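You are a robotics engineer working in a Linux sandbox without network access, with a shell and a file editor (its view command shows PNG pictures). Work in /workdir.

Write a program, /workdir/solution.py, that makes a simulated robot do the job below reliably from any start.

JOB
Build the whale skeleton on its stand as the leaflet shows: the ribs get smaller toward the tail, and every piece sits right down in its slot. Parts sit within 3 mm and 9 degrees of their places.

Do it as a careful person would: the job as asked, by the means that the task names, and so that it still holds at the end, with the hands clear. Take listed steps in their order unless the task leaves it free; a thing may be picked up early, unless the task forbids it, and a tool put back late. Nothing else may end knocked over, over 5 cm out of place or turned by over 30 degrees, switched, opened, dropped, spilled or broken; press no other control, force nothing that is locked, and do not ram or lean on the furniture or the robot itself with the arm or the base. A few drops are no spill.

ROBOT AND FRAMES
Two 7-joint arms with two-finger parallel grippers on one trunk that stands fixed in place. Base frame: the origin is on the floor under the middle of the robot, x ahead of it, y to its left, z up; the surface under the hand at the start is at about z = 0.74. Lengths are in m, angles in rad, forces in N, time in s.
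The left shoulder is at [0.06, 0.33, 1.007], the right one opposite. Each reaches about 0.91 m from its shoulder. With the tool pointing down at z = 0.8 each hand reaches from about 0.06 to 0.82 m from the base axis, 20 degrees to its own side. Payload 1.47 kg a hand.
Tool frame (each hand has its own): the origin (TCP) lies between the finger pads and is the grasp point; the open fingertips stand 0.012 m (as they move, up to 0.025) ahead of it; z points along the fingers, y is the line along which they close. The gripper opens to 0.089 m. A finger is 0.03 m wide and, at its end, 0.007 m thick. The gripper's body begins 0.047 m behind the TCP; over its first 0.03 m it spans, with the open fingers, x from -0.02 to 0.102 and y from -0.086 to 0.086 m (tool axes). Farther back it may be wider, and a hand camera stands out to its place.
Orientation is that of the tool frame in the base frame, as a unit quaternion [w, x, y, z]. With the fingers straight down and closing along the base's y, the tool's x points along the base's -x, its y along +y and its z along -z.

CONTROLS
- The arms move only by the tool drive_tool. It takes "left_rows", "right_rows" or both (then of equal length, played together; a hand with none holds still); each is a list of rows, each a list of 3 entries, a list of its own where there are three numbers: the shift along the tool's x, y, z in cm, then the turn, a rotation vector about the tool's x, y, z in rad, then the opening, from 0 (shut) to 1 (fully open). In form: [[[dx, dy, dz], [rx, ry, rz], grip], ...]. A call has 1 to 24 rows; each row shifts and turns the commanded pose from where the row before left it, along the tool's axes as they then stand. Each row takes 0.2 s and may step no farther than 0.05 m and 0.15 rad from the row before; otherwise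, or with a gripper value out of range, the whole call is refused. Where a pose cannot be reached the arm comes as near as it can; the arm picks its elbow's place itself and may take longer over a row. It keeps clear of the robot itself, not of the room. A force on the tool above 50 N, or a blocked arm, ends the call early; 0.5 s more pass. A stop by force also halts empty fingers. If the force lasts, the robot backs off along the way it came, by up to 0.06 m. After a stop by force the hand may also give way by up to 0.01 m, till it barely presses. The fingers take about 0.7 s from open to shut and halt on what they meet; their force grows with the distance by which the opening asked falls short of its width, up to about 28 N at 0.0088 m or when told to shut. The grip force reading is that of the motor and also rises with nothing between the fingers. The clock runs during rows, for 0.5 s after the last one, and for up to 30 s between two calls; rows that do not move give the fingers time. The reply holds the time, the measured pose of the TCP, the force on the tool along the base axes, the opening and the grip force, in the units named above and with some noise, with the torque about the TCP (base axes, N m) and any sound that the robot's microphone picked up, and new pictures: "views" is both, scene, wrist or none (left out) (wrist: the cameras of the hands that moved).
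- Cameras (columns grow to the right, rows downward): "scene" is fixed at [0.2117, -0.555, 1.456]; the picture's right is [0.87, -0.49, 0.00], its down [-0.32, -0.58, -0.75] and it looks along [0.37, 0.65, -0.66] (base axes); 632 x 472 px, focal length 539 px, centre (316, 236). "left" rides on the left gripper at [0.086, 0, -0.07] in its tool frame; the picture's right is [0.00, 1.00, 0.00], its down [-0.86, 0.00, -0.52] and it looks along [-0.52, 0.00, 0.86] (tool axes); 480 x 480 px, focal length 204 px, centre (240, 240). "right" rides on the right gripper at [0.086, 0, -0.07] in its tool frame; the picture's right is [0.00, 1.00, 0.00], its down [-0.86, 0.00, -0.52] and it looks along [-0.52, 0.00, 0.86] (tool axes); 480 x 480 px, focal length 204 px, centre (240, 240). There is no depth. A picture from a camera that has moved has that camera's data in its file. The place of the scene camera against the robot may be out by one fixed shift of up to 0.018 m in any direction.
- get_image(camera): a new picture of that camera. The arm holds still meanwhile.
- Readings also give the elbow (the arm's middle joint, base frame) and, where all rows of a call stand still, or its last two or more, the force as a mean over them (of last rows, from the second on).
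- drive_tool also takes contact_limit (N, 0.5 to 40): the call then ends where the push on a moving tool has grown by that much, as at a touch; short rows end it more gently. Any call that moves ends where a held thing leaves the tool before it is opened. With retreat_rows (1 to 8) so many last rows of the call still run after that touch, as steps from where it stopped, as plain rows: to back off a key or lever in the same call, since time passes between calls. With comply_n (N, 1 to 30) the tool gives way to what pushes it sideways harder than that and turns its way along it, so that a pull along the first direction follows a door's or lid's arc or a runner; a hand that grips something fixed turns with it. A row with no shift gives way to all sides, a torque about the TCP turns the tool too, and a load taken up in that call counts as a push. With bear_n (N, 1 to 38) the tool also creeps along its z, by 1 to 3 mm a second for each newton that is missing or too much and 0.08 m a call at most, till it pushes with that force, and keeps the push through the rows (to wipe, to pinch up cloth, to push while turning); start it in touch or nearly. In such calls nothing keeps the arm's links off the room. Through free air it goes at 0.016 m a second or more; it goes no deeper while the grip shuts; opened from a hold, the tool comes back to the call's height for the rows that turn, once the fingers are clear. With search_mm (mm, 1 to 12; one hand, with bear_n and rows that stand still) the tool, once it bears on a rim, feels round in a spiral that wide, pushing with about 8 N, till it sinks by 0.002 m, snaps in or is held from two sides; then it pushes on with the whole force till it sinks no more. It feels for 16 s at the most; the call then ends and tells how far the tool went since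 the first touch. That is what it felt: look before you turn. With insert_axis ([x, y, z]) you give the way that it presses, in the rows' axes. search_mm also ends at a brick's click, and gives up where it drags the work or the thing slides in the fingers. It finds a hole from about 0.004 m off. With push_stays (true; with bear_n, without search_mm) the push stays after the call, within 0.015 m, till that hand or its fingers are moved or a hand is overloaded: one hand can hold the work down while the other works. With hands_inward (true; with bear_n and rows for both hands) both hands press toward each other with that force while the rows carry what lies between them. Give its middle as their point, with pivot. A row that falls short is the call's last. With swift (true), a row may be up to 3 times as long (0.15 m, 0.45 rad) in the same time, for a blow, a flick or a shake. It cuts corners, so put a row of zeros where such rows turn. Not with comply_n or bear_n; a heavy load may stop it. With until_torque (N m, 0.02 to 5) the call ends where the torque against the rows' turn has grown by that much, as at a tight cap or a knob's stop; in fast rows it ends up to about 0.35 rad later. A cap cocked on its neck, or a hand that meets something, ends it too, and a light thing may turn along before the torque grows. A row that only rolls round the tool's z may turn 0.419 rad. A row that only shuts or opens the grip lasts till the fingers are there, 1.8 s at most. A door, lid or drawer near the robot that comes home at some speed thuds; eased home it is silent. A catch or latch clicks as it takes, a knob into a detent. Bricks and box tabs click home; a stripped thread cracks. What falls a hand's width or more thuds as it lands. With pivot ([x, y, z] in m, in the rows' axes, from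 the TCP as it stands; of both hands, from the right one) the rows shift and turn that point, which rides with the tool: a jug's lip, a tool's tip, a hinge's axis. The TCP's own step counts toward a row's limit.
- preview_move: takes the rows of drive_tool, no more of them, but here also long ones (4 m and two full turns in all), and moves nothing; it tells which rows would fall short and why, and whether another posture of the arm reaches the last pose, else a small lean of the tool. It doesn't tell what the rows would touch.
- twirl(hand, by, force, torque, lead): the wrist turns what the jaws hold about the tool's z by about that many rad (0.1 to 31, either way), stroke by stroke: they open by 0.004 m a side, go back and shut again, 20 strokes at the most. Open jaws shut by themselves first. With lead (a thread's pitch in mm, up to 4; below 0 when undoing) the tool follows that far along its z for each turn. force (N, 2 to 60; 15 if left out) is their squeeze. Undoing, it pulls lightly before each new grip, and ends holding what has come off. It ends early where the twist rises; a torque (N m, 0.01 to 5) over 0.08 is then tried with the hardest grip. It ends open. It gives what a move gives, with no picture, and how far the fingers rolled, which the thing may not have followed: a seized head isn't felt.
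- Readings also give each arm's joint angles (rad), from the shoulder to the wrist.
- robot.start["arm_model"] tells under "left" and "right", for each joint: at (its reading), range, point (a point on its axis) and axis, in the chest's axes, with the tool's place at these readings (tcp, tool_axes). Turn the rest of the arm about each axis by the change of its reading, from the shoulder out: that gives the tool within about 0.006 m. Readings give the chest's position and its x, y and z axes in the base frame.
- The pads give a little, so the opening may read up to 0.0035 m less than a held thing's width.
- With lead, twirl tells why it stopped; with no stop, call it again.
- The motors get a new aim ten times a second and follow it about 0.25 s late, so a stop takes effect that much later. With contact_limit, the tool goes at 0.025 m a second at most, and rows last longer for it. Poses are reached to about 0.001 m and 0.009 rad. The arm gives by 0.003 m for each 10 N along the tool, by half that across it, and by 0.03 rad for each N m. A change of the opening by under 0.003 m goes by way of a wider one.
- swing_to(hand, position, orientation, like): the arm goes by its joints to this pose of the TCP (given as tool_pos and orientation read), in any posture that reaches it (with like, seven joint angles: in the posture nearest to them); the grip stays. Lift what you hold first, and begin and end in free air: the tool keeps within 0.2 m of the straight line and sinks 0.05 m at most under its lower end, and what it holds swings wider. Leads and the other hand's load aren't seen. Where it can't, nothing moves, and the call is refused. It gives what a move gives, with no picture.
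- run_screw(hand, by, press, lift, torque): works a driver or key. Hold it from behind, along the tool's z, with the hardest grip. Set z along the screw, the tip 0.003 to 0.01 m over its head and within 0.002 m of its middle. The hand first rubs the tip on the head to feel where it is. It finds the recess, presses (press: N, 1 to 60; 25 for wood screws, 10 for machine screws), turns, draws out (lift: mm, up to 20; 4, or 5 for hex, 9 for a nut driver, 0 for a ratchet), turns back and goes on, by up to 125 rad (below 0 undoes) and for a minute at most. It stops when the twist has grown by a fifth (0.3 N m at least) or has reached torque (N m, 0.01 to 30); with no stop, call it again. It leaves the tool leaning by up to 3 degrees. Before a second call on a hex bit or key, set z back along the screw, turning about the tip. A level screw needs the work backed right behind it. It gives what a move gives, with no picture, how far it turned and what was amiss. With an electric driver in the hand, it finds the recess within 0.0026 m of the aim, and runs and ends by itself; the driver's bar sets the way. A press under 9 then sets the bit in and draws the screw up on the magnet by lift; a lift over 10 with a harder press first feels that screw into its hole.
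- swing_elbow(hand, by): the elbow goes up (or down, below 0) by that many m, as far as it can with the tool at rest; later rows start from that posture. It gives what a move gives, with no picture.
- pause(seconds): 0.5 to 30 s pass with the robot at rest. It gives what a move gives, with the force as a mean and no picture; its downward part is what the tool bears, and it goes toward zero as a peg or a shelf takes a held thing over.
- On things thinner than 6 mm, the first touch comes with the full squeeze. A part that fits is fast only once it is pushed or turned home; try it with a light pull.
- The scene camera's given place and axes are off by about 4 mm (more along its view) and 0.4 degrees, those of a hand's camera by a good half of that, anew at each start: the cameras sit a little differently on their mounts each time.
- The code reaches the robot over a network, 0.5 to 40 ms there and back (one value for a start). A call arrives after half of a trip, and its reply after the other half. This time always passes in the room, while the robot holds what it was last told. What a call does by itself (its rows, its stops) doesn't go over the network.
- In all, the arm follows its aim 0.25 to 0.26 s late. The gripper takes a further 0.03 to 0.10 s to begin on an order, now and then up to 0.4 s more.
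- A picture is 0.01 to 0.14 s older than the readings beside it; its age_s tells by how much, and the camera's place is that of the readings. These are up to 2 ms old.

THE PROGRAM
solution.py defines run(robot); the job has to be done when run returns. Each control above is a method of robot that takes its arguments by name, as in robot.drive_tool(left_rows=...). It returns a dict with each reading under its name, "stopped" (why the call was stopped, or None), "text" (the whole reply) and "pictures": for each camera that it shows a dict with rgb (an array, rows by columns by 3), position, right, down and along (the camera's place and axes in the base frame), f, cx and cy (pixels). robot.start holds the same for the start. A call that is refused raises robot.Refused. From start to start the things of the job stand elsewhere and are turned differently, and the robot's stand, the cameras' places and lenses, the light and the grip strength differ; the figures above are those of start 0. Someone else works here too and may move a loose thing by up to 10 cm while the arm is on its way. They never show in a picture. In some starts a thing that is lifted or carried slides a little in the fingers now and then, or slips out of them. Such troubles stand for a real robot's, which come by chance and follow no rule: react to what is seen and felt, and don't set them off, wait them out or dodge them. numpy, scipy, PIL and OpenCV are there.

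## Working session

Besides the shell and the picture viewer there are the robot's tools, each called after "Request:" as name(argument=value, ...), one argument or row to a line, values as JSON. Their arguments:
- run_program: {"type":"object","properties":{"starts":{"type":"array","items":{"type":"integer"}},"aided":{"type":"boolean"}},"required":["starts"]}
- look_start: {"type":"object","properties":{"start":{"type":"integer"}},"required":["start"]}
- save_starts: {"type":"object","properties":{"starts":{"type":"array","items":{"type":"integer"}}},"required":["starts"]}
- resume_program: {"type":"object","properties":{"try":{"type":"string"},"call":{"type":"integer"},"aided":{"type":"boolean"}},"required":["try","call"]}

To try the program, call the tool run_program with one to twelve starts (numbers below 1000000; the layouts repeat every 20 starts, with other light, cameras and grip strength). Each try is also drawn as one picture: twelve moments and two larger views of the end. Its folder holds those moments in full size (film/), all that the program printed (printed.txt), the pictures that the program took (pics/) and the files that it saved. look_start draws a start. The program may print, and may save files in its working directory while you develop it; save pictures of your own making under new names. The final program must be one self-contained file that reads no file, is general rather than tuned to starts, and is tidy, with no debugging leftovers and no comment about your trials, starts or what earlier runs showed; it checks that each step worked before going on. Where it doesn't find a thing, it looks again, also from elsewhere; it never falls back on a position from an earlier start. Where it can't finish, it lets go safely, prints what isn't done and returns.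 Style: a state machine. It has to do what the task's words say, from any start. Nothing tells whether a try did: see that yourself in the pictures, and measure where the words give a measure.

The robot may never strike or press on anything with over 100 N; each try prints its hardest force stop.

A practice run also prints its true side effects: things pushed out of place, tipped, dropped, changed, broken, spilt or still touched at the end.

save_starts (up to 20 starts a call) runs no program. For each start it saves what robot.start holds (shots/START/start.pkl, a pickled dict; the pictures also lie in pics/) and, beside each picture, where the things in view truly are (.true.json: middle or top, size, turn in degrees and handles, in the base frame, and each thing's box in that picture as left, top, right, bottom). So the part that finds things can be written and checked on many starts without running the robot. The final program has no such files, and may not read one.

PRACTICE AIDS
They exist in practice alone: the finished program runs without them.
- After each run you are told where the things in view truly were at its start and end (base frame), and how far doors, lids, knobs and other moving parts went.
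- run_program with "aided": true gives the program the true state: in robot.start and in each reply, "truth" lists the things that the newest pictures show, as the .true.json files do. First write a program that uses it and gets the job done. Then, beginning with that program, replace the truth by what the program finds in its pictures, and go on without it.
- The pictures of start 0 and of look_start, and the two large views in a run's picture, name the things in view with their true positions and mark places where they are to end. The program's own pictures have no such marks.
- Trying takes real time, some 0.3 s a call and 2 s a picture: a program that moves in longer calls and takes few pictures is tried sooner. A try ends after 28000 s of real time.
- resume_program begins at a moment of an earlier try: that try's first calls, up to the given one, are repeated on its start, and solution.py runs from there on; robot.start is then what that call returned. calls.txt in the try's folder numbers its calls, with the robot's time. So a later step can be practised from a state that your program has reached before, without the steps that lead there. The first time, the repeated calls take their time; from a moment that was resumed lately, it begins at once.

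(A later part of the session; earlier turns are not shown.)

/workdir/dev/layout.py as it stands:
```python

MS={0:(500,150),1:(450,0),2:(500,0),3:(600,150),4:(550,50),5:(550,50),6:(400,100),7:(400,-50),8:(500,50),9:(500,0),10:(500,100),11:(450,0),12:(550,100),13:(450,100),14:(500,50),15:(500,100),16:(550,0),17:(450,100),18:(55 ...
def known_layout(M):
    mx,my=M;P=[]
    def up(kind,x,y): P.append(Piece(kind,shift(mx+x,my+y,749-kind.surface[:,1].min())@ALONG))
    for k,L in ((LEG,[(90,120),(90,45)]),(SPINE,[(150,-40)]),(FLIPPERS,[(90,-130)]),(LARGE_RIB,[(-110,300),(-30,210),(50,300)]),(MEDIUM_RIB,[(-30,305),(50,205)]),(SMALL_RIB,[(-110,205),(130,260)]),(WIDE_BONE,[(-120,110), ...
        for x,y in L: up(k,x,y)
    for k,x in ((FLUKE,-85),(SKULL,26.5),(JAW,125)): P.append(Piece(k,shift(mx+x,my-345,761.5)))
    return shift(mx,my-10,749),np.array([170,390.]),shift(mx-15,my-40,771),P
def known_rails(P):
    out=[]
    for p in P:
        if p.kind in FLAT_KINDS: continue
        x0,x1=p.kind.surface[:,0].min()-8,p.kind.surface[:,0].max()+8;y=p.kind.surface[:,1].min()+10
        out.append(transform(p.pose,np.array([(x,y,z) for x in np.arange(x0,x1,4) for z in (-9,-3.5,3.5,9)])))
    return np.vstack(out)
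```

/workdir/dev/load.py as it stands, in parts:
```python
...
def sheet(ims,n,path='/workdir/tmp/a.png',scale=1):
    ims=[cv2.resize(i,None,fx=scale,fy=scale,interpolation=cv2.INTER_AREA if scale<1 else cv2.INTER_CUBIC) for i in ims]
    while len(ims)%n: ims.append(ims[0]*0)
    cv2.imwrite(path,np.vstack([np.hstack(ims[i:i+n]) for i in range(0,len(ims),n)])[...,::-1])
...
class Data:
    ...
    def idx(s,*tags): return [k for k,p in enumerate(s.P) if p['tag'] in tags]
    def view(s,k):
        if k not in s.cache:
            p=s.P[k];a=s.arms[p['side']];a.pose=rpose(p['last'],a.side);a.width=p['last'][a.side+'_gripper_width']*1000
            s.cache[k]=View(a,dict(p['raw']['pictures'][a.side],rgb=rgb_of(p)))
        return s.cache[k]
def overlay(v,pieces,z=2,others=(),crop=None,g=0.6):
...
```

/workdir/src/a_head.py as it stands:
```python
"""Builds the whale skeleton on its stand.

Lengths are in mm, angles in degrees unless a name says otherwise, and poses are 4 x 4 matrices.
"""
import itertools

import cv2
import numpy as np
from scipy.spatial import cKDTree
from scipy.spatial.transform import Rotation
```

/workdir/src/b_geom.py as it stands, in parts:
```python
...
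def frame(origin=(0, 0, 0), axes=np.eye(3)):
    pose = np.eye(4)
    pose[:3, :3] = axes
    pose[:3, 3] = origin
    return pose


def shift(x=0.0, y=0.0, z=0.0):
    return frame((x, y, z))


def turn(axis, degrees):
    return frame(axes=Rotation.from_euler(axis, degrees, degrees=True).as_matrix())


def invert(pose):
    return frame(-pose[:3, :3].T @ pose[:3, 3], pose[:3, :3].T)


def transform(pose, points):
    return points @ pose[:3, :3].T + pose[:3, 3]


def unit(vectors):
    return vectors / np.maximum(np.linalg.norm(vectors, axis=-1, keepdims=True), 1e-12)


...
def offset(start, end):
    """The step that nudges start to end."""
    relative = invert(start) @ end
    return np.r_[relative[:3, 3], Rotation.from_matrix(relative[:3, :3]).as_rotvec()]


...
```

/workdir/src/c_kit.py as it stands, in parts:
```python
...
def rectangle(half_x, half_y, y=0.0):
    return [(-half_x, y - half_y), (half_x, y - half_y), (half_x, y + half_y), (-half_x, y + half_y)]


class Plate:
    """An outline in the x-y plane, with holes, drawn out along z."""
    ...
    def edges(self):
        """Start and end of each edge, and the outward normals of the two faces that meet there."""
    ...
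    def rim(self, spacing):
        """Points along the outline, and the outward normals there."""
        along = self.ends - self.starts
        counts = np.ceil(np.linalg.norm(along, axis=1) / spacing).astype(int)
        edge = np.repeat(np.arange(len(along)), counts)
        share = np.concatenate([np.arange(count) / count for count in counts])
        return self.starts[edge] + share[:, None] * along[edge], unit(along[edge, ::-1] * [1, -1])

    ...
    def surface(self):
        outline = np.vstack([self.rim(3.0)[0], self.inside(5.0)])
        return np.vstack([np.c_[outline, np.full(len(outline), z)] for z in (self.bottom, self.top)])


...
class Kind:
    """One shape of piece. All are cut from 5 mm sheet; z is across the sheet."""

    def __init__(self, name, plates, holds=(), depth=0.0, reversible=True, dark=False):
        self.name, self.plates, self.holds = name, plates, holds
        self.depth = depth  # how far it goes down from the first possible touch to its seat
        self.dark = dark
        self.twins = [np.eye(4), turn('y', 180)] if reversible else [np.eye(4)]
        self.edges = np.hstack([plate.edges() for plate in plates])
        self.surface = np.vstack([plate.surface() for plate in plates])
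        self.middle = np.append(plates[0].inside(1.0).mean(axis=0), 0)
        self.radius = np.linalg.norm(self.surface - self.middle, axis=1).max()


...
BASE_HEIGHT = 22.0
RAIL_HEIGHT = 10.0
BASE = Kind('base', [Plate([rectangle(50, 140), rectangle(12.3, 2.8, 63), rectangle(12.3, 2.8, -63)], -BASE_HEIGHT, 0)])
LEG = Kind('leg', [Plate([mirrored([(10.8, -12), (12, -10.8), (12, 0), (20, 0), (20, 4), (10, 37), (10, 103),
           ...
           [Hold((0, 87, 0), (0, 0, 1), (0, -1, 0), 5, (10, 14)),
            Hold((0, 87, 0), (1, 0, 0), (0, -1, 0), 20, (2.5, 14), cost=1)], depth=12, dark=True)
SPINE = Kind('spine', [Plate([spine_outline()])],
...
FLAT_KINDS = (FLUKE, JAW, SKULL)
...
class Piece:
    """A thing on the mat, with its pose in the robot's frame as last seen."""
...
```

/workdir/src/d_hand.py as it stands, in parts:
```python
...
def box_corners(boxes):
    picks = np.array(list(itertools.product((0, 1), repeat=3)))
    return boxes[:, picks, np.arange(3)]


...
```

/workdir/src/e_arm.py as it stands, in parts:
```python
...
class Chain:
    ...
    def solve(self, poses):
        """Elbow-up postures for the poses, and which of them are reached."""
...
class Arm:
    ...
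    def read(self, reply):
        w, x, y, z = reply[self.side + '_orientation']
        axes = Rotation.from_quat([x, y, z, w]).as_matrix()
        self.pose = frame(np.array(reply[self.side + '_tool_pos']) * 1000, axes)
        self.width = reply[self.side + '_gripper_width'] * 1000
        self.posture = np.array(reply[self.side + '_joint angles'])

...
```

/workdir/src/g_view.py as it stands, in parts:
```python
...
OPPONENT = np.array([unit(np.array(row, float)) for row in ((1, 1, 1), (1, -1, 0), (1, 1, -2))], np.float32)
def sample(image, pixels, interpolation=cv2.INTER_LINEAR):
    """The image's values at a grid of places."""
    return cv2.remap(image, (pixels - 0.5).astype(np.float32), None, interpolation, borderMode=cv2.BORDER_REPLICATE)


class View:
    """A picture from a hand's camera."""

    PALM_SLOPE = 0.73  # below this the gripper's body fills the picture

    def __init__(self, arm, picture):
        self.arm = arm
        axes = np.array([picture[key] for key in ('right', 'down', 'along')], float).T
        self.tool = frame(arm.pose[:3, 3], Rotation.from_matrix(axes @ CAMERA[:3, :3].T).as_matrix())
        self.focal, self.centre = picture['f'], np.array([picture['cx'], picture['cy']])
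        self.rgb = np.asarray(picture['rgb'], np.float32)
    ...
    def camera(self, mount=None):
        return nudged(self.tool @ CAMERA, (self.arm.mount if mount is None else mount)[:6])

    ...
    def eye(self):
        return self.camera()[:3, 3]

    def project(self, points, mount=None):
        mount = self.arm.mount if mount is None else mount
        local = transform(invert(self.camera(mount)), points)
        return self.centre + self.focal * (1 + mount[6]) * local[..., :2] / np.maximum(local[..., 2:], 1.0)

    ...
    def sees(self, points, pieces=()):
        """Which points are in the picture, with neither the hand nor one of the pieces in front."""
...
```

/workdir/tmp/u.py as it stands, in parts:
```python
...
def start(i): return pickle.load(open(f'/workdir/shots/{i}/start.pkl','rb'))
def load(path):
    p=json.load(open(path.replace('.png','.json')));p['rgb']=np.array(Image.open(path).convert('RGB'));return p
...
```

View /workdir/tmp/a.png

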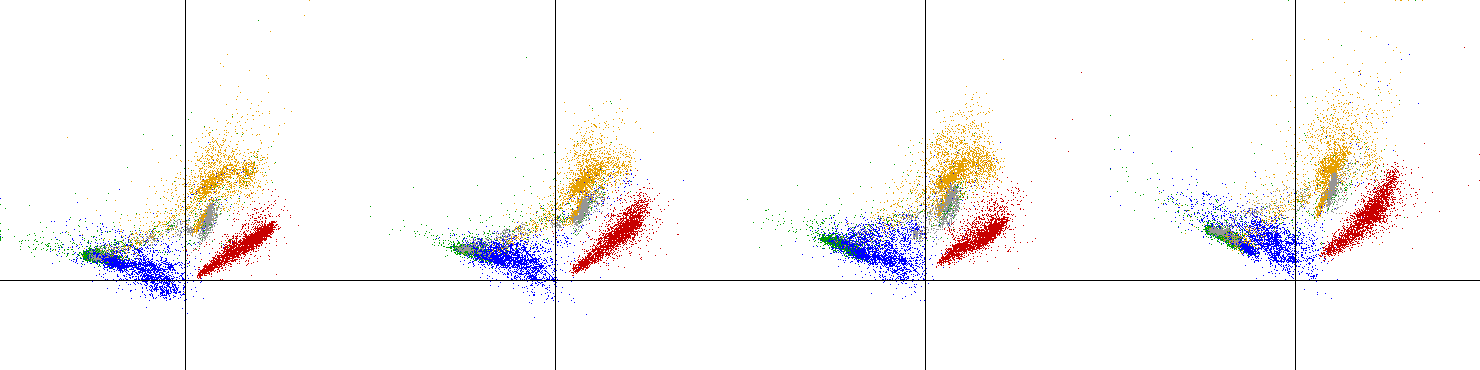

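```bash
cd /workdir; python3 - <<'E'
s=open('/workdir/src/g_view.py').read()
s=s.replace('''class View:
    """A picture from a hand's camera."""
''','''def ramp(values, low, high):
    return np.clip((values - low) / (high - low), 0, 1)


def tones(rgb):
    """Per pixel, the logarithms of red over green, of green over blue, and of green."""
    red, green, blue = np.log(cv2.GaussianBlur(rgb, (0, 0), 0.6) + 4).transpose(2, 0, 1)
    return np.dstack([red - green, green - blue, green])


class View:
    """A picture from a hand's camera."""
''')
s+='''
    @functools.cached_property
    def colours(self):
        """How much each pixel looks like each material, judged against the mat's tone."""
        red, yellow, light = (tones(self.rgb) - self.arm.mat_tone).transpose(2, 0, 1)
        pale = ramp(yellow - 0.65 * red, -0.25, -0.19)
        return {'wood': ramp(red, 0.12, 0.26) * ramp(yellow, 0.02, 0.08) * pale,
                'stained': ramp(red, 0.26, 0.34) * (1 - pale),
                'black': ramp(light, -0.7, -1.2) * ramp(red, 0.02, 0.12) * ramp(red, 0.44, 0.36)}

    @functools.cached_property
    def grain(self):
        """Per pixel, the products xx, xy and yy of the gradient, which level off at clear edges."""
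        smooth = cv2.GaussianBlur(self.rgb, (0, 0), 0.6) @ OPPONENT.T * np.float32([0.5, 1.5, 1.5])
        x, y = (cv2.Sobel(smooth, cv2.CV_32F, *order, scale=1 / 8) for order in ((1, 0), (0, 1)))
        products = np.dstack([(a * b).sum(axis=2) for a, b in ((x, x), (x, y), (y, y))])
        return products / (products[..., :1] + products[..., 2:] + (1.5 + 0.06 * smooth[..., :1]) ** 2)
'''
open('/workdir/src/g_view.py','w').write(s)
s=open('/workdir/src/a_head.py').read().replace("import itertools\n","import functools\nimport itertools\n");open('/workdir/src/a_head.py','w').write(s)
s=open('/workdir/src/c_kit.py').read()
s=s.replace("reversible=True, dark=False):","reversible=True, colour='wood'):").replace("self.dark = dark","self.colour = colour").replace("depth=12, dark=True)","depth=12, colour='black')")
s=s.replace("rectangle(12.3, 2.8, -63)], -BASE_HEIGHT, 0)])","rectangle(12.3, 2.8, -63)], -BASE_HEIGHT, 0)],\n            colour='stained')")
open('/workdir/src/c_kit.py','w').write(s)
E
cat > src/h_fit.py <<'E'

# ---------------------------------------------------------------- fitting shapes to pictures

RANDOM = np.random.default_rng(0)
BRIGHTNESS_WEIGHT = {'wood': 0.4, 'black': 0.8, 'stained': 0.1}  # the base's edges have a dark bevel


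def motions(steps):
    """A pose for each row of shifts and rotation vectors."""
    poses = np.tile(np.eye(4), (len(steps), 1, 1))
    poses[:, :3, :3], poses[:, :3, 3] = Rotation.from_rotvec(steps[:, 3:]).as_matrix(), steps[:, :3]
    return poses


def transform_each(poses, points):
    return points @ poses[:, :3, :3].swapaxes(1, 2) + poses[:, None, :3, 3]


class Guess:
    """A pose, and how far it may be off: spreads along and about the axes of a pivot frame."""

    def __init__(self, pose, pivot, shifts, turns):
        self.pose, self.pivot = pose, pivot
        self.spread = np.maximum(np.r_[shifts, np.radians(turns)], 1e-5)

    def poses(self, deviations):
        return self.pivot @ motions(deviations * self.spread) @ invert(self.pivot) @ self.pose


class Outline:
    """Points on those edges of a piece that a view shows, and where the picture has them."""

    SPACING = 2.5  # pixels

    def __init__(self, view, kind, pose, others=()):
        self.view, self.kind = view, kind
        starts, ends, first, second = kind.edges
        sight = transform(invert(pose), view.eye) - starts
        first_faces, second_faces = (sight * first).sum(axis=1) > 0, (sight * second).sum(axis=1) > 0
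        outer = first_faces != second_faces
        shown = outer | first_faces & ((first * second).sum(axis=1) < 0.6)
        lengths = np.linalg.norm(view.project(transform(pose, ends)) - view.project(transform(pose, starts)), axis=1)
        counts = (np.minimum(lengths, 600) / self.SPACING).astype(int) * shown
        edge = np.repeat(np.arange(len(counts)), counts)
        share = (np.arange(len(edge)) - np.repeat(np.cumsum(counts) - counts, counts) + 0.5) / counts[edge]
        points = starts[edge] + share[:, None] * (ends - starts)[edge]
        seen = view.sees(transform(pose, points), [Piece(kind, pose), *others])
        self.points, self.edge, self.outer = points[seen], edge[seen], outer[edge[seen]]
        self.pixels, along, outward = (view.project(transform(pose, self.points + 0.01 * unit(direction)[self.edge]))
                                       for direction in (0 * starts, ends - starts, first + second))
        self.tangents = unit(along - self.pixels)
        normals = self.tangents[:, ::-1] * [1, -1]
        self.normals = normals * np.sign((normals * (outward - self.pixels)).sum(axis=1) + 1e-12)[:, None]

    def __len__(self):
        return len(self.points)

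    def agreement(self, poses, most=1000):
        """For each pose, the share of the outline that lies on edges of the right direction and colour."""
        some = slice(None, None, 1 + len(self) // most)
        pixels = self.view.project(transform_each(poses, self.points[some]))
        normals, outer = self.normals[some], self.outer[some]
        x, y = normals.T
        edge = (sample(self.view.grain, pixels) * np.c_[1.5 * x * x - 0.5, 3 * x * y, 1.5 * y * y - 0.5]).sum(axis=2)
        inside, outside = (sample(self.view.colours[self.kind.colour], pixels + side * outer[:, None] * normals)
                           for side in (-1.6, 1.6))
        return (edge * (0.3 + 0.7 * inside) + 0.4 * (inside - outside) + 0.3 * (inside - 1)).mean(axis=1)

    def measure(self, reach):
        """Finds the picture's edge within reach pixels of each point, and how much to trust it."""
        steps = np.arange(-reach - 1, reach + 1.01, 0.25)
        lines = self.pixels[:, None] + steps[:, None] * self.normals[:, None]
        profiles = sum(sample(self.view.rgb, lines + aside * self.tangents[:, None], cv2.INTER_CUBIC)
                       for aside in (-0.8, 0, 0.8)) / 3 @ OPPONENT.T * [BRIGHTNESS_WEIGHT[self.kind.colour], 1, 1]
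        slopes = np.linalg.norm(profiles[:, 6:] - profiles[:, :-6], axis=2)
        before, here, after, steps = slopes[:, :-2], slopes[:, 1:-1], slopes[:, 2:], steps[4:-4]
        peaks = np.where((here >= before) & (here > after), here * np.exp(-0.5 * (steps / (0.6 * reach)) ** 2), 0)
        best = np.arange(len(self)), peaks.argmax(axis=1)
        bend = np.minimum(before[best] - 2 * here[best] + after[best], -1e-6)
        self.offsets = steps[best[1]] + np.clip(0.125 * (before[best] - after[best]) / bend, -0.25, 0.25)
        self.found = self.pixels + self.offsets[:, None] * self.normals
        _, near = cKDTree(self.pixels).query(self.found, k=[min(k, len(self)) for k in range(1, 6)])
        rival = (self.edge[near] != self.edge[:, None]) & (np.abs(self.normals[near] @ self.normals[..., None])[..., 0] > 0.8)
        to_rival = np.abs(((self.found[:, None] - self.pixels[near]) * self.normals[near]).sum(axis=2))
        lead = np.where(rival, to_rival, 99).min(axis=1) - np.abs(self.offsets)
        self.weights = (peaks[best] > 0) * ramp(here[best], 2, 10) * ramp(lead, 0, 2.5)

    def errors(self, pose, mount=None):
        pixels = self.view.project(transform(pose, self.points), mount)
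        return ((pixels - self.found) * self.normals).sum(axis=1)


def outlines_of(views, kind, pose, others, reach=None):
    outlines = [outline for outline in (Outline(view, kind, pose, others) for view in views) if len(outline) > 3]
    for outline in outlines if reach else ():
        outline.measure(reach)
    return outlines


def robust_solve(errors, weights, start, tolerance):
    """Least squares on pixel errors, for unknowns that are counted in spreads of their prior."""
    unknowns = start.copy()
    first = errors(unknowns)
    jacobian = np.array([errors(unknowns + 1e-3 * step) - first for step in np.eye(len(start))]).T / 1e-3
    for _ in range(6):
        left = first + jacobian @ (unknowns - start)
        weighted = jacobian.T * weights / (1 + (left / tolerance) ** 2) / (0.25 + tolerance ** 2)
        information = weighted @ jacobian + np.eye(len(start))
        unknowns -= np.linalg.solve(information, weighted @ left + unknowns)
    return unknowns, np.linalg.inv(information)


class Fit:
    """A piece's pose as the views show it, near a guess."""

    def __init__(self, views, kind, guess, others=(), tries=3):
        self.views, self.kind, self.guess, self.others = views, kind, guess, others
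        results = [self.refine(start) for start in self.rough_starts(tries)]
        _, self.score, self.count, deviations, covariance = max(results, key=lambda result: result[0])
        self.pose = guess.poses(deviations[None])[0]
        self.deviation = deviations * guess.spread
        self.doubt = np.sqrt(np.diag(covariance)) * guess.spread

    def merit(self, outlines, deviations):
        """The agreement of all outlines, less a little for straying from the guess."""
        poses = self.guess.poses(deviations)
        count = sum(map(len, outlines))
        total = sum(outline.agreement(poses, 150) * len(outline) for outline in outlines)
        return total / max(count, 1) - 0.004 * (deviations ** 2).sum(axis=1)

    def rough_starts(self, count):
        """A few distinct deviations from the guess that agree best with the pictures."""
        outlines = outlines_of(self.views, self.kind, self.guess.pose, self.others)
        corners = box_corners(np.array([[self.kind.surface.min(axis=0), self.kind.surface.max(axis=0)]]))[0]
        pool = RANDOM.normal(size=(500, 6)) * RANDOM.uniform(0.2, 1.5, (500, 1))
        for width in (0.35, 0.15):
            pool = pool[np.argsort(-self.merit(outlines, pool))[:25]]
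            pool = np.vstack([pool, (pool + width * RANDOM.normal(size=(10, 25, 6))).reshape(-1, 6)])
        pool = pool[np.argsort(-self.merit(outlines, pool))[:100]]
        places = transform_each(self.guess.poses(pool), corners)
        chosen = [0]
        for k in range(len(pool)):
            if len(chosen) < count and np.linalg.norm(places[chosen] - places[k], axis=2).mean(axis=1).min() > 2:
                chosen.append(k)
        return pool[chosen]

    def refine(self, deviations):
        def pose_of(unknowns):
            return self.guess.poses(unknowns[None])[0]

        covariance = np.eye(6)
        for reach in (2.5, 1.75, 1.25):
            outlines = outlines_of(self.views, self.kind, pose_of(deviations), self.others, reach)
            if not outlines:
                return -9.0, 0.0, 0, np.zeros(6), np.eye(6)
            deviations, covariance = robust_solve(
                lambda unknowns: np.concatenate([outline.errors(pose_of(unknowns)) for outline in outlines]),
                np.concatenate([outline.weights for outline in outlines]), deviations, reach / 4)
        count = sum(map(len, outlines))
        score = sum(outline.agreement(pose_of(deviations)[None])[0] * len(outline) for outline in outlines) / count
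        return score - 0.004 * deviations @ deviations, score, count, deviations, covariance


MOUNT_SPREAD = np.array([2.5, 2.5, 2.5, 0.004, 0.004, 0.004, 0.004])


def calibrate(views, arms, base):
    """Finds how the arms' cameras sit on their mounts, together with the pose of the base in the views."""
    guess = Guess(base.pose, base.pose, (5, 5, 5), (0.02, 0.02, 3))

    def unpack(unknowns):
        return guess.poses(unknowns[None, :6])[0], dict(zip(arms, unknowns[6:].reshape(-1, 7) * MOUNT_SPREAD))

    def errors(unknowns):
        pose, mounts = unpack(unknowns)
        return np.concatenate([outline.errors(pose, mounts[outline.view.arm]) for outline in outlines])

    unknowns = np.concatenate([np.zeros(6)] + [arm.mount / MOUNT_SPREAD for arm in arms])
    for reach in (6, 4, 3, 2, 1.5, 1.5):
        outlines = outlines_of(views, BASE, base.pose, (), reach)
        weights = np.concatenate([outline.weights for outline in outlines])
        unknowns, _ = robust_solve(errors, weights, unknowns, reach / 4)
        base.pose, mounts = unpack(unknowns)
        for arm in arms:
            arm.mount = mounts[arm]
    return np.mean(np.abs(errors(unknowns)) < 0.6)
E
cat >> dev/load.py <<'E'
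def prep(D):
    for side,a in D.arms.items():
        v=[D.view(k) for k in D.idx('overview') if D.P[k]['side']==side][0];t=tones(v.rgb)[:380].reshape(-1,3);a.mat_tone=np.median(t[(t[:,0]<-0.15)&(t[:,2]>3.5)],axis=0)
    base=Piece(BASE,D.base@shift(1.5,-1,1.5)@turn('z',0.7));V=[D.view(k) for k in D.idx('cal','survey')]
    q=calibrate(V,list(D.arms.values()),base);D.fitbase=base;return q
def dev6(a,b):
    s=offset(frame(a[:3,3],a[:3,:3]),b);return np.r_[b[:3,3]-a[:3,3],np.degrees(a[:3,:3]@s[3:])]
E
cat > tmp/v4.py <<'E'
exec(open('/workdir/dev/load.py').read())
for run in ('013_start3','013_start7'):
    D=Data(run);t=time.time();print(prep(D),time.time()-t,dev6(D.base,D.fitbase.pose))
    for a in D.arms.values(): print(a.side,a.mount*[1,1,1,1e3,1e3,1e3,1e3],a.mat_tone)
    V=[D.view(k) for k in D.idx('survey')]
    for p in D.pieces:
        t=time.time();g=frame(p.middle)@motions(np.r_[np.random.randn(3)*[2.5,2.5,1.5],np.random.randn(3)*[.02,.02,.05]][None])[0]@invert(frame(p.middle))@p.pose
        f=Fit(V,p.kind,Guess(g,frame(p.middle),(3,3,2),(2,2,4)),[q for q in D.pieces if q is not p]+[D.fitbase])
        print(f'{p.kind.name:18}',transform(f.pose,p.kind.middle)-p.middle,dev6(p.pose,f.pose)[3:],round(f.score,2),f.count,f.doubt[:3],round(time.time()-t,1))
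E
python3 tmp/v4.py
```

```text
0.8120579319636241 0.5804283618927002 [-0.34  0.35 -0.6  -0.    0.    0.01]
left [ 0.08 -2.9  -4.39 -1.69  0.86 -1.12 -1.17] [-0.29  0.08  4.61]
right [ 1.08  0.67  0.94 -2.54 -1.71 -1.02 -2.9 ] [-0.29  0.1   4.53]
leg                [-1.75 -0.52 -0.48] [ 0.39  0.79 -6.64] 0.31 522 [0.15 0.15 0.19] 0.4
leg                [-0.13 -0.45  1.29] [-0.34 -0.17 -0.22] 0.18 448 [0.05 0.18 0.35] 0.2
spine              [-0.21  0.57 -0.36] [ 0.19 -0.66  0.1 ] 0.76 2095 [0.02 0.05 0.07] 0.5
flipper piece      [-0.31  0.5  -0.04] [0.32 0.08 0.03] 0.85 1044 [0.05 0.11 0.11] 0.3
large rib          [-0.51  0.09  0.07] [0.49 0.88 0.26] 0.78 412 [0.12 0.13 0.18] 0.2
large rib          [-0.27  0.29 -0.24] [ 0.24 -0.25  0.1 ] 0.79 721 [0.05 0.07 0.12] 0.3
large rib          [-0.43  0.12 -0.33] [0.1 0.5 0.1] 0.78 498 [0.07 0.09 0.16] 0.2
medium rib         [-0.64  0.04  0.03] [-0.21  0.07  0.37] 0.69 394 [0.09 0.11 0.19] 0.2
medium rib         [-0.43  0.24 -0.2 ] [0.05 0.34 0.04] 0.72 552 [0.07 0.09 0.15] 0.3
small rib          [-0.58  0.51  0.74] [-0.07  0.2   0.9 ] 0.71 403 [0.14 0.17 0.28] 0.2
small rib          [-0.41  0.32 -0.46] [ 0.02 -0.57  0.28] 0.73 445 [0.1  0.12 0.22] 0.2
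wide tail bone     [-0.13  0.27 -0.44] [ 0.9   0.72 -0.25] 0.82 280 [0.12 0.18 0.23] 0.2
wide tail bone     [-0.07  0.45 -0.13] [ 1.42 -0.04  0.16] 0.75 286 [0.14 0.22 0.27] 0.2
wide tail bone     [ 0.05  0.41 -0.32] [-0.14  0.84 -0.44] 0.8 321 [0.1  0.18 0.22] 0.2
narrow tail bone   [-0.27  0.11 -0.38] [-0.07  0.44 -0.61] 0.67 209 [0.18 0.22 0.25] 0.1
narrow tail bone   [-0.16  0.18 -0.27] [-1.37  0.58 -1.15] 0.7 195 [0.17 0.23 0.28] 0.1
fluke              [ 0.42 -0.03 -0.5 ] [-2.52  0.75 -0.3 ] 0.96 514 [0.13 0.13 0.19] 0.2
skull              [0.18 0.86 0.14] [-0.71 -0.41 -0.14] 0.84 845 [0.08 0.17 0.14] 0.3
jaw                [ 0.03  0.44 -0.03] [-1.13  1.06 -0.11] 0.93 999 [0.05 0.11 0.17] 0.3
0.8639785845742011 0.5783247947692871 [ 0.08  0.22  0.04 -0.03 -0.01  0.  ]
left [-0.84  2.52 -4.44  0.69  6.36  1.16  1.39] [-0.26  0.11  4.41]
right [-1.39 -0.93  2.47 -1.89 -0.47 -3.12  0.68] [-0.22  0.14  4.28]
leg                [-0.36 -0.54  0.96] [-0.29 -0.23 -1.57] 0.23 732 [0.06 0.12 0.15] 0.5
leg                [-0.06 -0.19 -3.58] [0.67 0.44 2.19] 0.24 570 [0.07 0.13 0.29] 0.3
spine              [0.35 0.25 0.39] [ 0.04 -0.29  0.03] 0.77 2074 [0.02 0.04 0.07] 0.5
flipper piece      [ 0.34  0.39 -0.14] [0.05 0.   0.14] 0.92 865 [0.04 0.12 0.12] 0.3
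large rib          [-0.09 -0.05  0.85] [-0.5   0.03  0.12] 0.71 404 [0.1  0.15 0.2 ] 0.2
large rib          [0.04 0.09 0.45] [ 0.38 -0.5   0.26] 0.71 650 [0.07 0.08 0.13] 0.3
large rib          [0.1  0.09 0.52] [-0.01 -0.07 -0.32] 0.69 618 [0.06 0.09 0.14] 0.1
medium rib         [-0.1  -0.03  0.27] [ 0.29 -0.07  0.17] 0.64 495 [0.08 0.11 0.17] 0.2
medium rib         [-0.09  0.09  0.65] [-0.26 -0.08 -0.15] 0.66 494 [0.08 0.1  0.18] 0.2
small rib          [-0.19  0.58  0.43] [-0.65  0.4   0.45] 0.67 349 [0.17 0.17 0.3 ] 0.2
small rib          [0.09 0.51 0.28] [-0.03 -0.68 -0.08] 0.74 354 [0.09 0.16 0.24] 0.2
wide tail bone     [ 0.02  0.22 -0.04] [0.82 0.37 0.15] 0.85 322 [0.1  0.17 0.21] 0.2
wide tail bone     [ 0.16  0.22 -0.07] [ 0.15 -0.07 -0.54] 0.81 346 [0.12 0.19 0.22] 0.2
wide tail bone     [ 0.08  0.22 -0.42] [-0.25  0.29  0.12] 0.81 349 [0.11 0.17 0.2 ] 0.2
narrow tail bone   [ 0.07  0.24 -0.16] [-0.41  0.56  0.35] 0.68 182 [0.27 0.24 0.33] 0.2
narrow tail bone   [-0.15  0.17 -0.68] [-0.39  0.82  0.06] 0.68 149 [0.27 0.22 0.36] 0.2
fluke              [ 0.28 -0.02 -0.15] [-0.9   0.33 -0.21] 1.09 473 [0.11 0.1  0.16] 0.2
skull              [ 0.77  0.08 -0.19] [-0.51 -0.08  0.03] 0.94 789 [0.06 0.13 0.12] 0.3
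jaw                [0.37 0.21 0.15] [-0.51 -0.15 -0.1 ] 1.07 1008 [0.04 0.08 0.11] 0.3
```

```bash
cd /workdir; cat > tmp/v5.py <<'E'
exec(open('/workdir/dev/load.py').read())
ims=[]
for run,ks in (('013_start3',(6,7,20,23)),('013_start7',(7,17,20,26))):
    D=Data(run);prep(D)
    for k in ks:
        v=D.view(k);L=D.pieces[:2];c=v.project(L[0].middle*.5+L[1].middle*.5).astype(int);c=np.clip(c,90,390);s=np.s_[c[1]-90:c[1]+90,c[0]-90:c[0]+90]
        o=overlay(v,L,2,g=0.45)[2*c[1]-180:2*c[1]+180,2*c[0]-180:2*c[0]+180]
        m=(np.dstack([v.colours[n] for n in ('stained','wood','black')])*255).astype(np.uint8)[s]
        ims+=[o,cv2.resize(m,None,fx=2,fy=2)]
sheet(ims,4)
E
python3 tmp/v5.py
```

```text
(no output)
```

View /workdir/tmp/a.png

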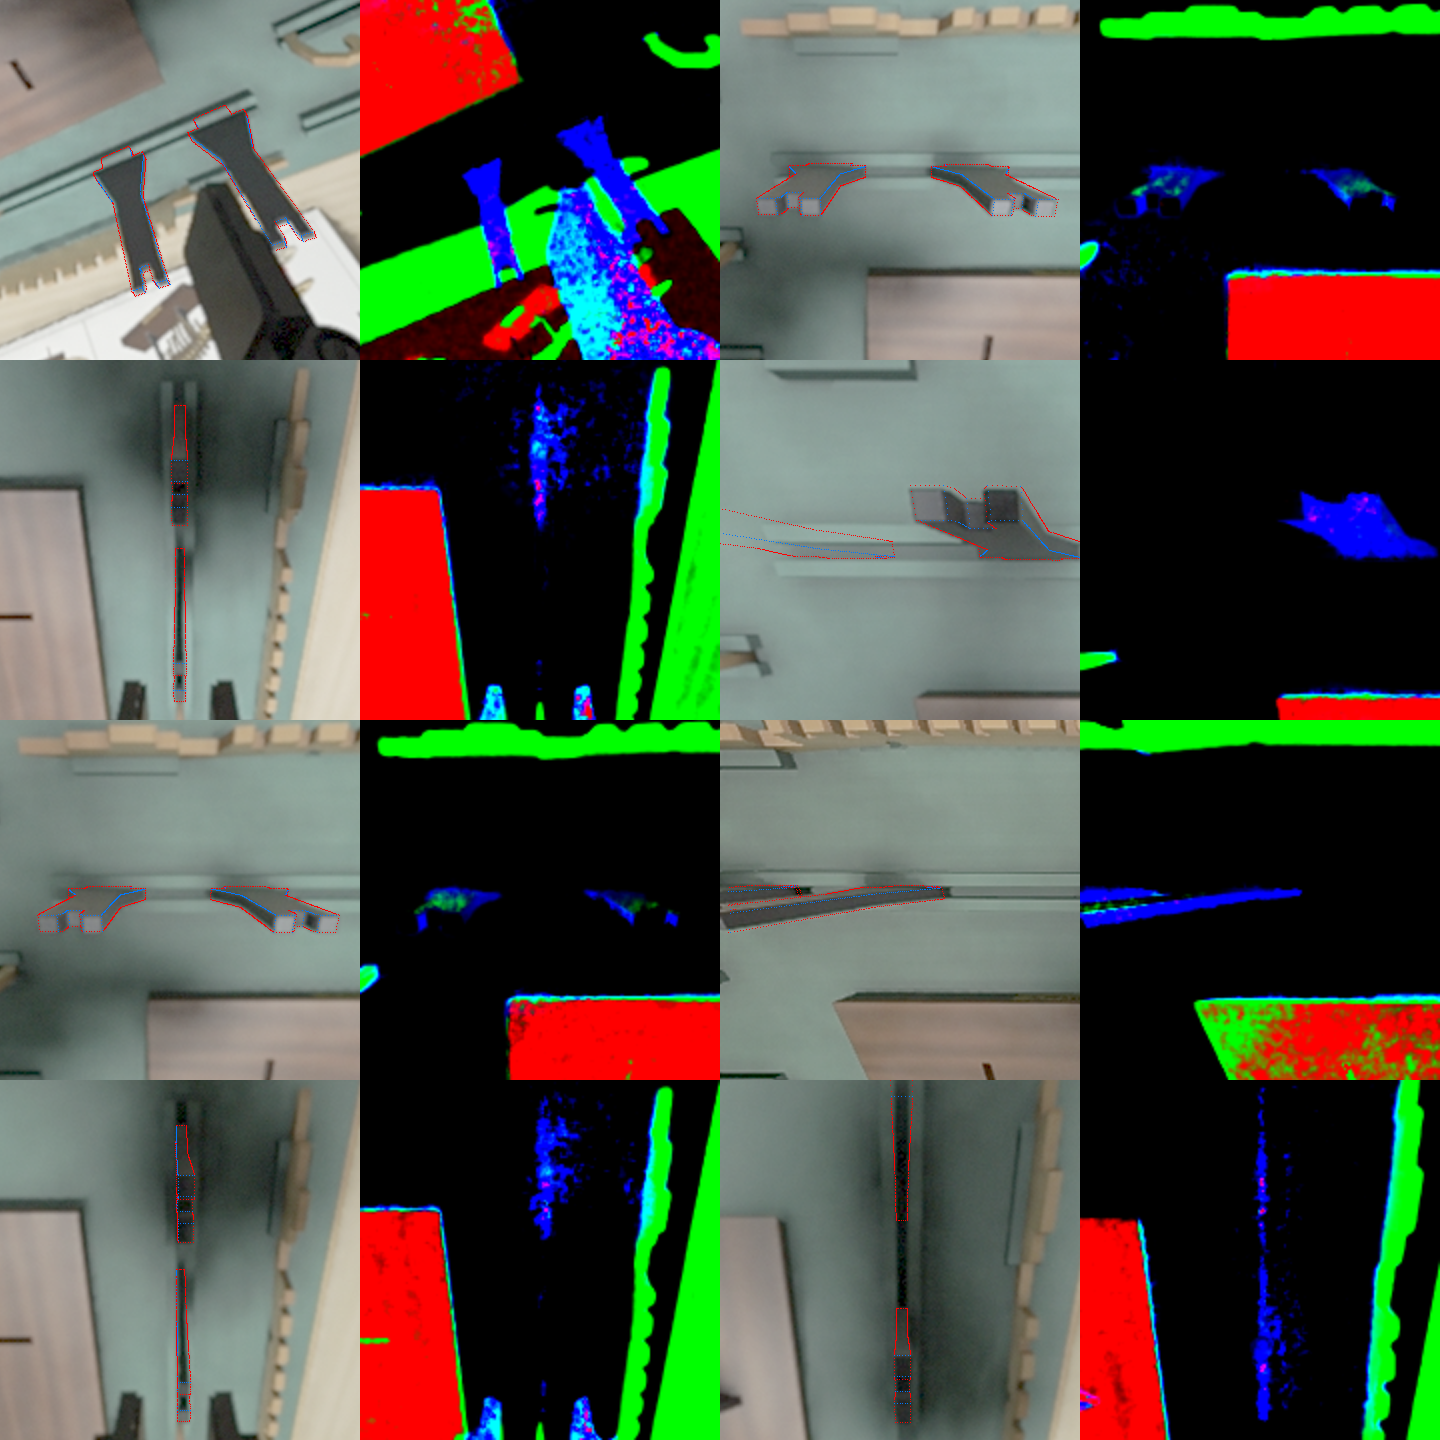

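```bash
cd /workdir; python3 - <<'E'
s=open('/workdir/src/g_view.py').read()
a=s.index("        pale = ramp(");b=s.index("    @functools.cached_property\n    def grain")
s=s[:a]+'''        pale = ramp(yellow - 1.2 * red, -0.44, -0.37)
        darker = cv2.morphologyEx(light, cv2.MORPH_BLACKHAT, cv2.getStructuringElement(cv2.MORPH_ELLIPSE, (41, 41)))
        grey = ramp(red - yellow, 0.08, 0.2) * ramp(red, 0.36, 0.3) * ramp(yellow, 0.06, 0.0)
        return {'wood': ramp(red, 0.12, 0.26) * ramp(yellow, 0.02, 0.08) * pale,
                'stained': ramp(red, 0.26, 0.34) * (1 - pale),
                'black': np.maximum(grey, ramp(darker, 0.25, 0.7) * ramp(red + yellow, 0.6, 0.45))}

'''+s[b:]
open('/workdir/src/g_view.py','w').write(s)
s=open('/workdir/src/c_kit.py').read()
s+='''

def rails_of(piece):
    """The two rails that a piece stands between."""
    low, high = piece.kind.surface.min(axis=0), piece.kind.surface.max(axis=0)
    strip = [rectangle(max(-low[0], high[0]) + 10, RAIL_HEIGHT / 2, low[1] + RAIL_HEIGHT / 2)]
    return Piece(Kind('rails', [Plate(strip, 3, 9), Plate(strip, -9, -3)]), piece.pose)
'''
open('/workdir/src/c_kit.py','w').write(s)
E
python3 tmp/v5.py
cat > tmp/v6.py <<'E'
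exec(open('/workdir/dev/load.py').read())
for run in ('013_start3','013_start7'):
    D=Data(run);prep(D);R=[rails_of(p) for p in D.pieces if p.kind not in FLAT_KINDS]
    for name,V in (('survey',D.idx('survey')),('all',D.idx('survey','cal'))):
      for p in D.pieces[:2]:
        for _ in range(3):
          t=time.time();g=frame(p.middle)@motions(np.r_[np.random.randn(3)*[2.5,2.5,1.5],np.random.randn(3)*[.02,.02,.05]][None])[0]@invert(frame(p.middle))@p.pose
          f=Fit([D.view(k) for k in V],p.kind,Guess(g,frame(p.middle),(3,3,2),(2,2,4)),[q for q in D.pieces if q is not p]+[D.fitbase]+R)
          print(f'{name} {p.kind.name:18}',transform(f.pose,p.kind.middle)-p.middle,dev6(p.pose,f.pose)[3:],round(f.score,2),f.count,f.doubt[:3],round(time.time()-t,1))
E
python3 tmp/v6.py
```

```text
survey leg                [-0.33  0.24 -0.43] [ 0.04 -0.12 -1.1 ] 0.76 548 [0.07 0.14 0.14] 0.8
survey leg                [-0.32  0.13 -0.48] [-0.01 -0.16 -1.02] 0.75 547 [0.07 0.14 0.14] 0.5
survey leg                [-0.42  0.13 -0.51] [ 0.05  0.04 -1.5 ] 0.76 559 [0.06 0.14 0.14] 0.5
survey leg                [-0.14  0.1  -0.34] [-0.28 -0.27 -0.33] 0.73 403 [0.06 0.17 0.2 ] 0.4
survey leg                [-0.14  0.2  -0.34] [-0.2  -0.27 -0.3 ] 0.73 403 [0.06 0.18 0.2 ] 0.5
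survey leg                [-0.15  0.59 -0.31] [ 0.13 -0.27 -0.36] 0.73 408 [0.06 0.17 0.2 ] 0.4
all leg                [-0.45  0.07 -0.33] [-0.36 -0.03 -1.37] 0.7 1508 [0.04 0.04 0.08] 1.7
all leg                [-0.43  0.06 -0.35] [-0.35 -0.01 -1.47] 0.7 1508 [0.03 0.04 0.08] 1.1
all leg                [-0.43  0.05 -0.33] [-0.34 -0.03 -1.5 ] 0.7 1503 [0.04 0.04 0.08] 1.1
all leg                [-0.56  0.31 -0.19] [ 0.13 -0.06 -1.1 ] 0.78 1787 [0.03 0.05 0.06] 1.2
all leg                [-0.62  0.24  0.02] [ 0.07  0.03 -0.97] 0.77 1803 [0.03 0.05 0.05] 1.2
all leg                [-0.62  0.25  0.01] [ 0.05  0.03 -0.99] 0.77 1804 [0.03 0.05 0.05] 1.2
survey leg                [0.26 0.5  0.21] [ 0.36 -0.37 -0.09] 0.73 685 [0.06 0.11 0.15] 0.9
survey leg                [0.3  0.54 0.24] [ 0.31 -0.28 -0.33] 0.73 687 [0.06 0.11 0.15] 0.4
survey leg                [0.27 0.51 0.16] [ 0.35 -0.35 -0.16] 0.73 682 [0.06 0.11 0.15] 0.5
survey leg                [0.49 0.58 0.11] [ 0.16  0.06 -0.21] 0.77 509 [0.05 0.12 0.22] 0.5
survey leg                [0.5  0.61 0.41] [ 0.17  0.07 -0.25] 0.77 509 [0.05 0.12 0.23] 0.5
survey leg                [0.49 0.58 0.17] [ 0.16  0.06 -0.18] 0.77 508 [0.05 0.12 0.23] 0.5
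all leg                [0.17 0.17 0.25] [-0.09 -0.05 -0.53] 0.69 1626 [0.04 0.05 0.08] 1.7
all leg                [0.23 0.26 0.16] [-0.18  0.02 -0.53] 0.69 1629 [0.03 0.04 0.08] 1.2
all leg                [0.1  0.06 0.32] [ 0.17 -0.14 -0.42] 0.69 1631 [0.04 0.05 0.08] 1.2
all leg                [0.29 0.32 0.22] [-0.04  0.05 -0.25] 0.78 1869 [0.03 0.04 0.05] 0.5
all leg                [0.3  0.34 0.18] [ 0.02  0.02 -0.3 ] 0.78 1864 [0.03 0.04 0.05] 1.2
all leg                [0.29 0.33 0.23] [-0.01  0.04 -0.29] 0.78 1869 [0.03 0.04 0.05] 1.2
```

View /workdir/tmp/a.png

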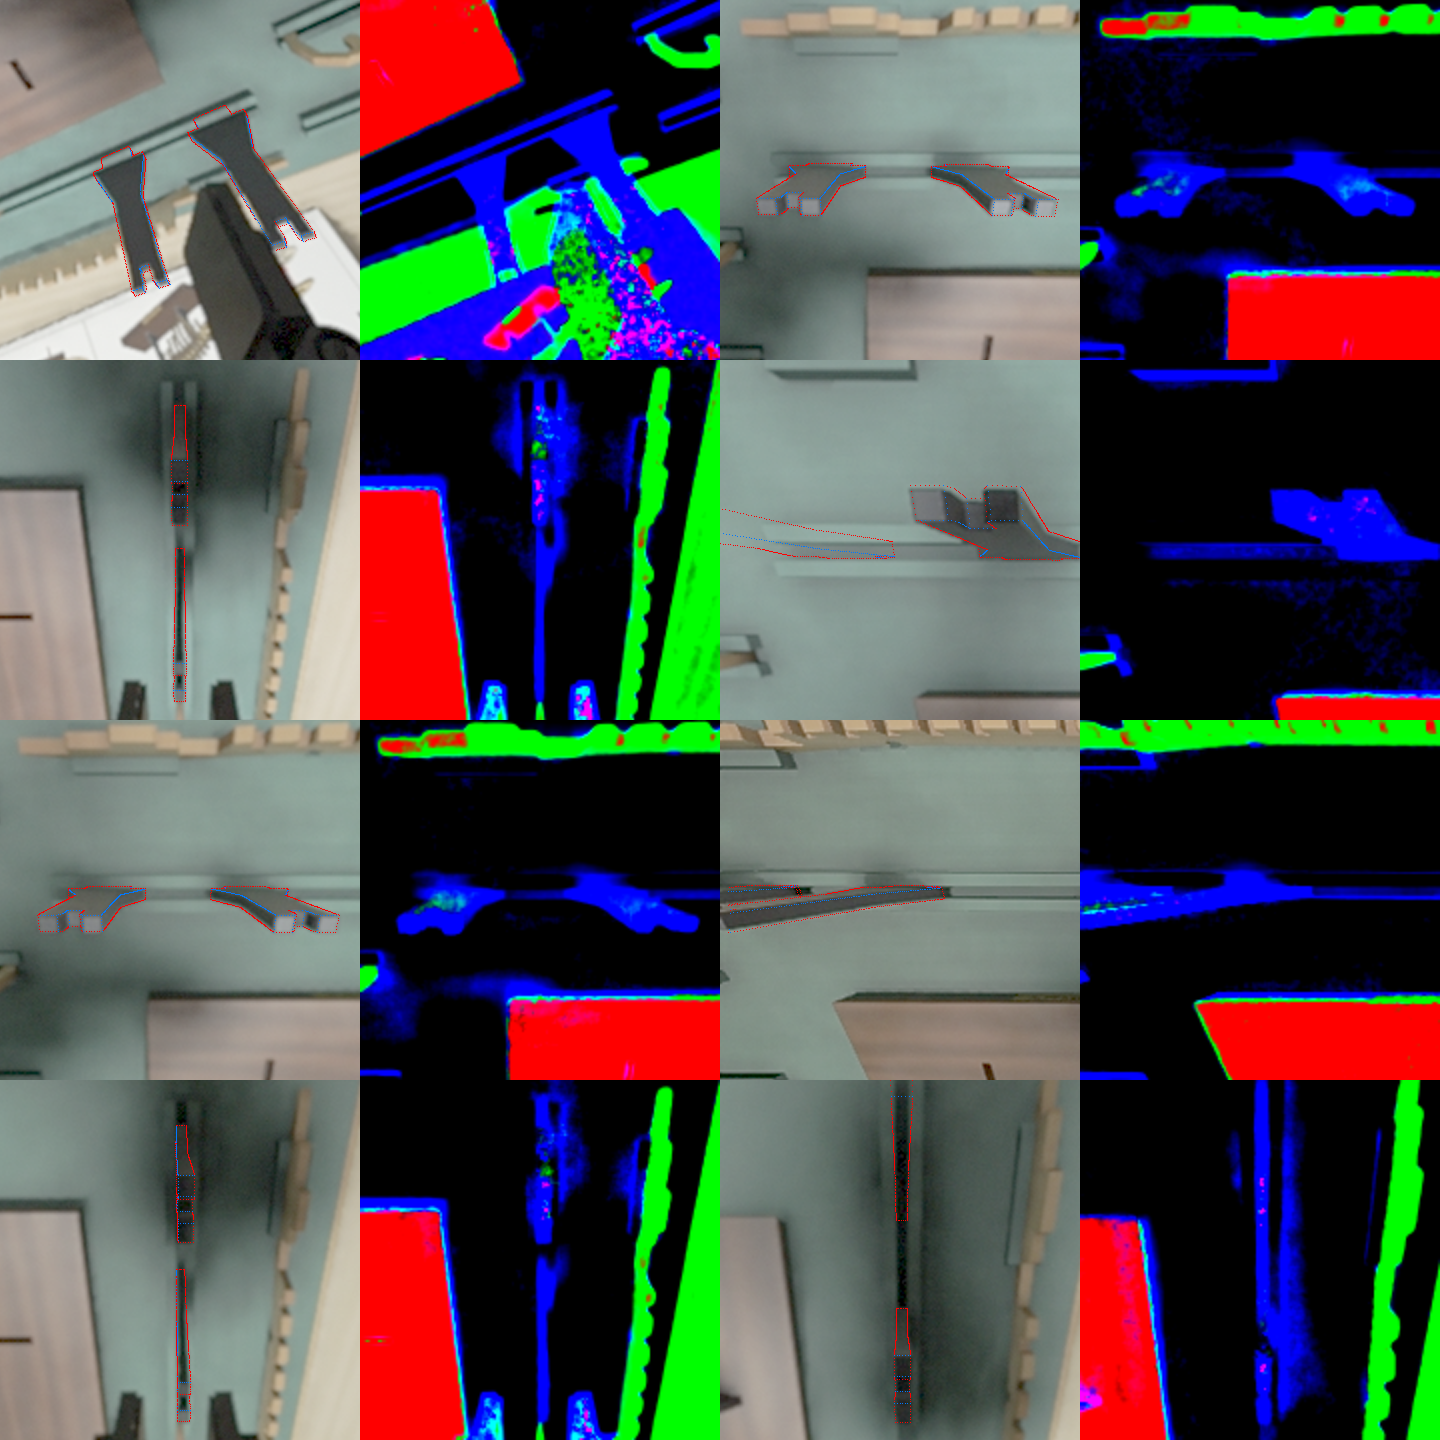

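```bash
cd /workdir; cat > tmp/v7.py <<'E'
exec(open('/workdir/dev/load.py').read())
from scipy.optimize import minimize
X=[];Y=[];G=[]
for run in ('013_start3','013_start7'):
    D=Data(run);prep(D);R=[rails_of(p) for p in D.pieces if p.kind not in FLAT_KINDS];allp=D.pieces+[D.fitbase]+R
    for k in D.idx('survey','cal')+D.idx('top')[:2]:
        v=D.view(k);T=(tones(v.rgb)-v.arm.mat_tone).astype(np.float32)
        for p in D.pieces[2:]+[D.fitbase]:
            pl=p.kind.plates[0];I=pl.inside(2. if p.kind is not BASE else 4.);I=I[cKDTree(pl.rim(1)[0]).query(I)[0]>2]
            pts=[np.c_[I,np.full(len(I),z)] for z in (pl.bottom,pl.top)]
            if p.kind is not BASE: r=pl.rim(0.7)[0];pts.append(np.c_[r,0*r[:,0]])
            W=transform(p.pose,np.vstack(pts));W=W[v.sees(W,allp)]
            if not len(W): continue
            t=sample(T,v.project(W)[None])[0];t=t[t[:,0]>0.24];X.append(t);Y.append(np.full(len(t),p.kind is not BASE));G.append(np.full(len(t),int(run[-1])*2+(v.arm.side=='right')))
X=np.vstack(X);Y=np.concatenate(Y);G=np.concatenate(G)
for name,F in (('ry',X[:,:2]),('ryl',np.c_[X[:,:2],np.clip(X[:,2],-1,1)]),('ryl.5',np.c_[X[:,:2],np.clip(X[:,2],-.5,.5)])):
    F=np.c_[F,np.ones(len(F))];w=minimize(lambda w:np.logaddexp(0,-(2*Y-1)*(F@w)).mean(),np.zeros(F.shape[1])).x
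    print(name,w/w[1],w[1],[(g,round(np.mean((F@w<0)[(G==g)&Y]),3),round(np.mean((F@w>0)[(G==g)&~Y]),3)) for g in np.unique(G)])
E
python3 tmp/v7.py
```

```text
ry [-0.74  1.    0.2 ] 106.4678758685486 [(np.int64(6), np.float64(0.003), np.float64(0.001)), (np.int64(7), np.float64(0.005), np.float64(0.003)), (np.int64(14), np.float64(0.0), np.float64(0.01)), (np.int64(15), np.float64(0.001), np.float64(0.025))]
ryl [-0.73  1.    0.06  0.22] 119.29845067457987 [(np.int64(6), np.float64(0.002), np.float64(0.0)), (np.int64(7), np.float64(0.004), np.float64(0.001)), (np.int64(14), np.float64(0.0), np.float64(0.003)), (np.int64(15), np.float64(0.0), np.float64(0.017))]
ryl.5 [-0.69  1.    0.08  0.2 ] 112.83966723808126 [(np.int64(6), np.float64(0.003), np.float64(0.001)), (np.int64(7), np.float64(0.004), np.float64(0.001)), (np.int64(14), np.float64(0.0), np.float64(0.005)), (np.int64(15), np.float64(0.0), np.float64(0.016))]
```

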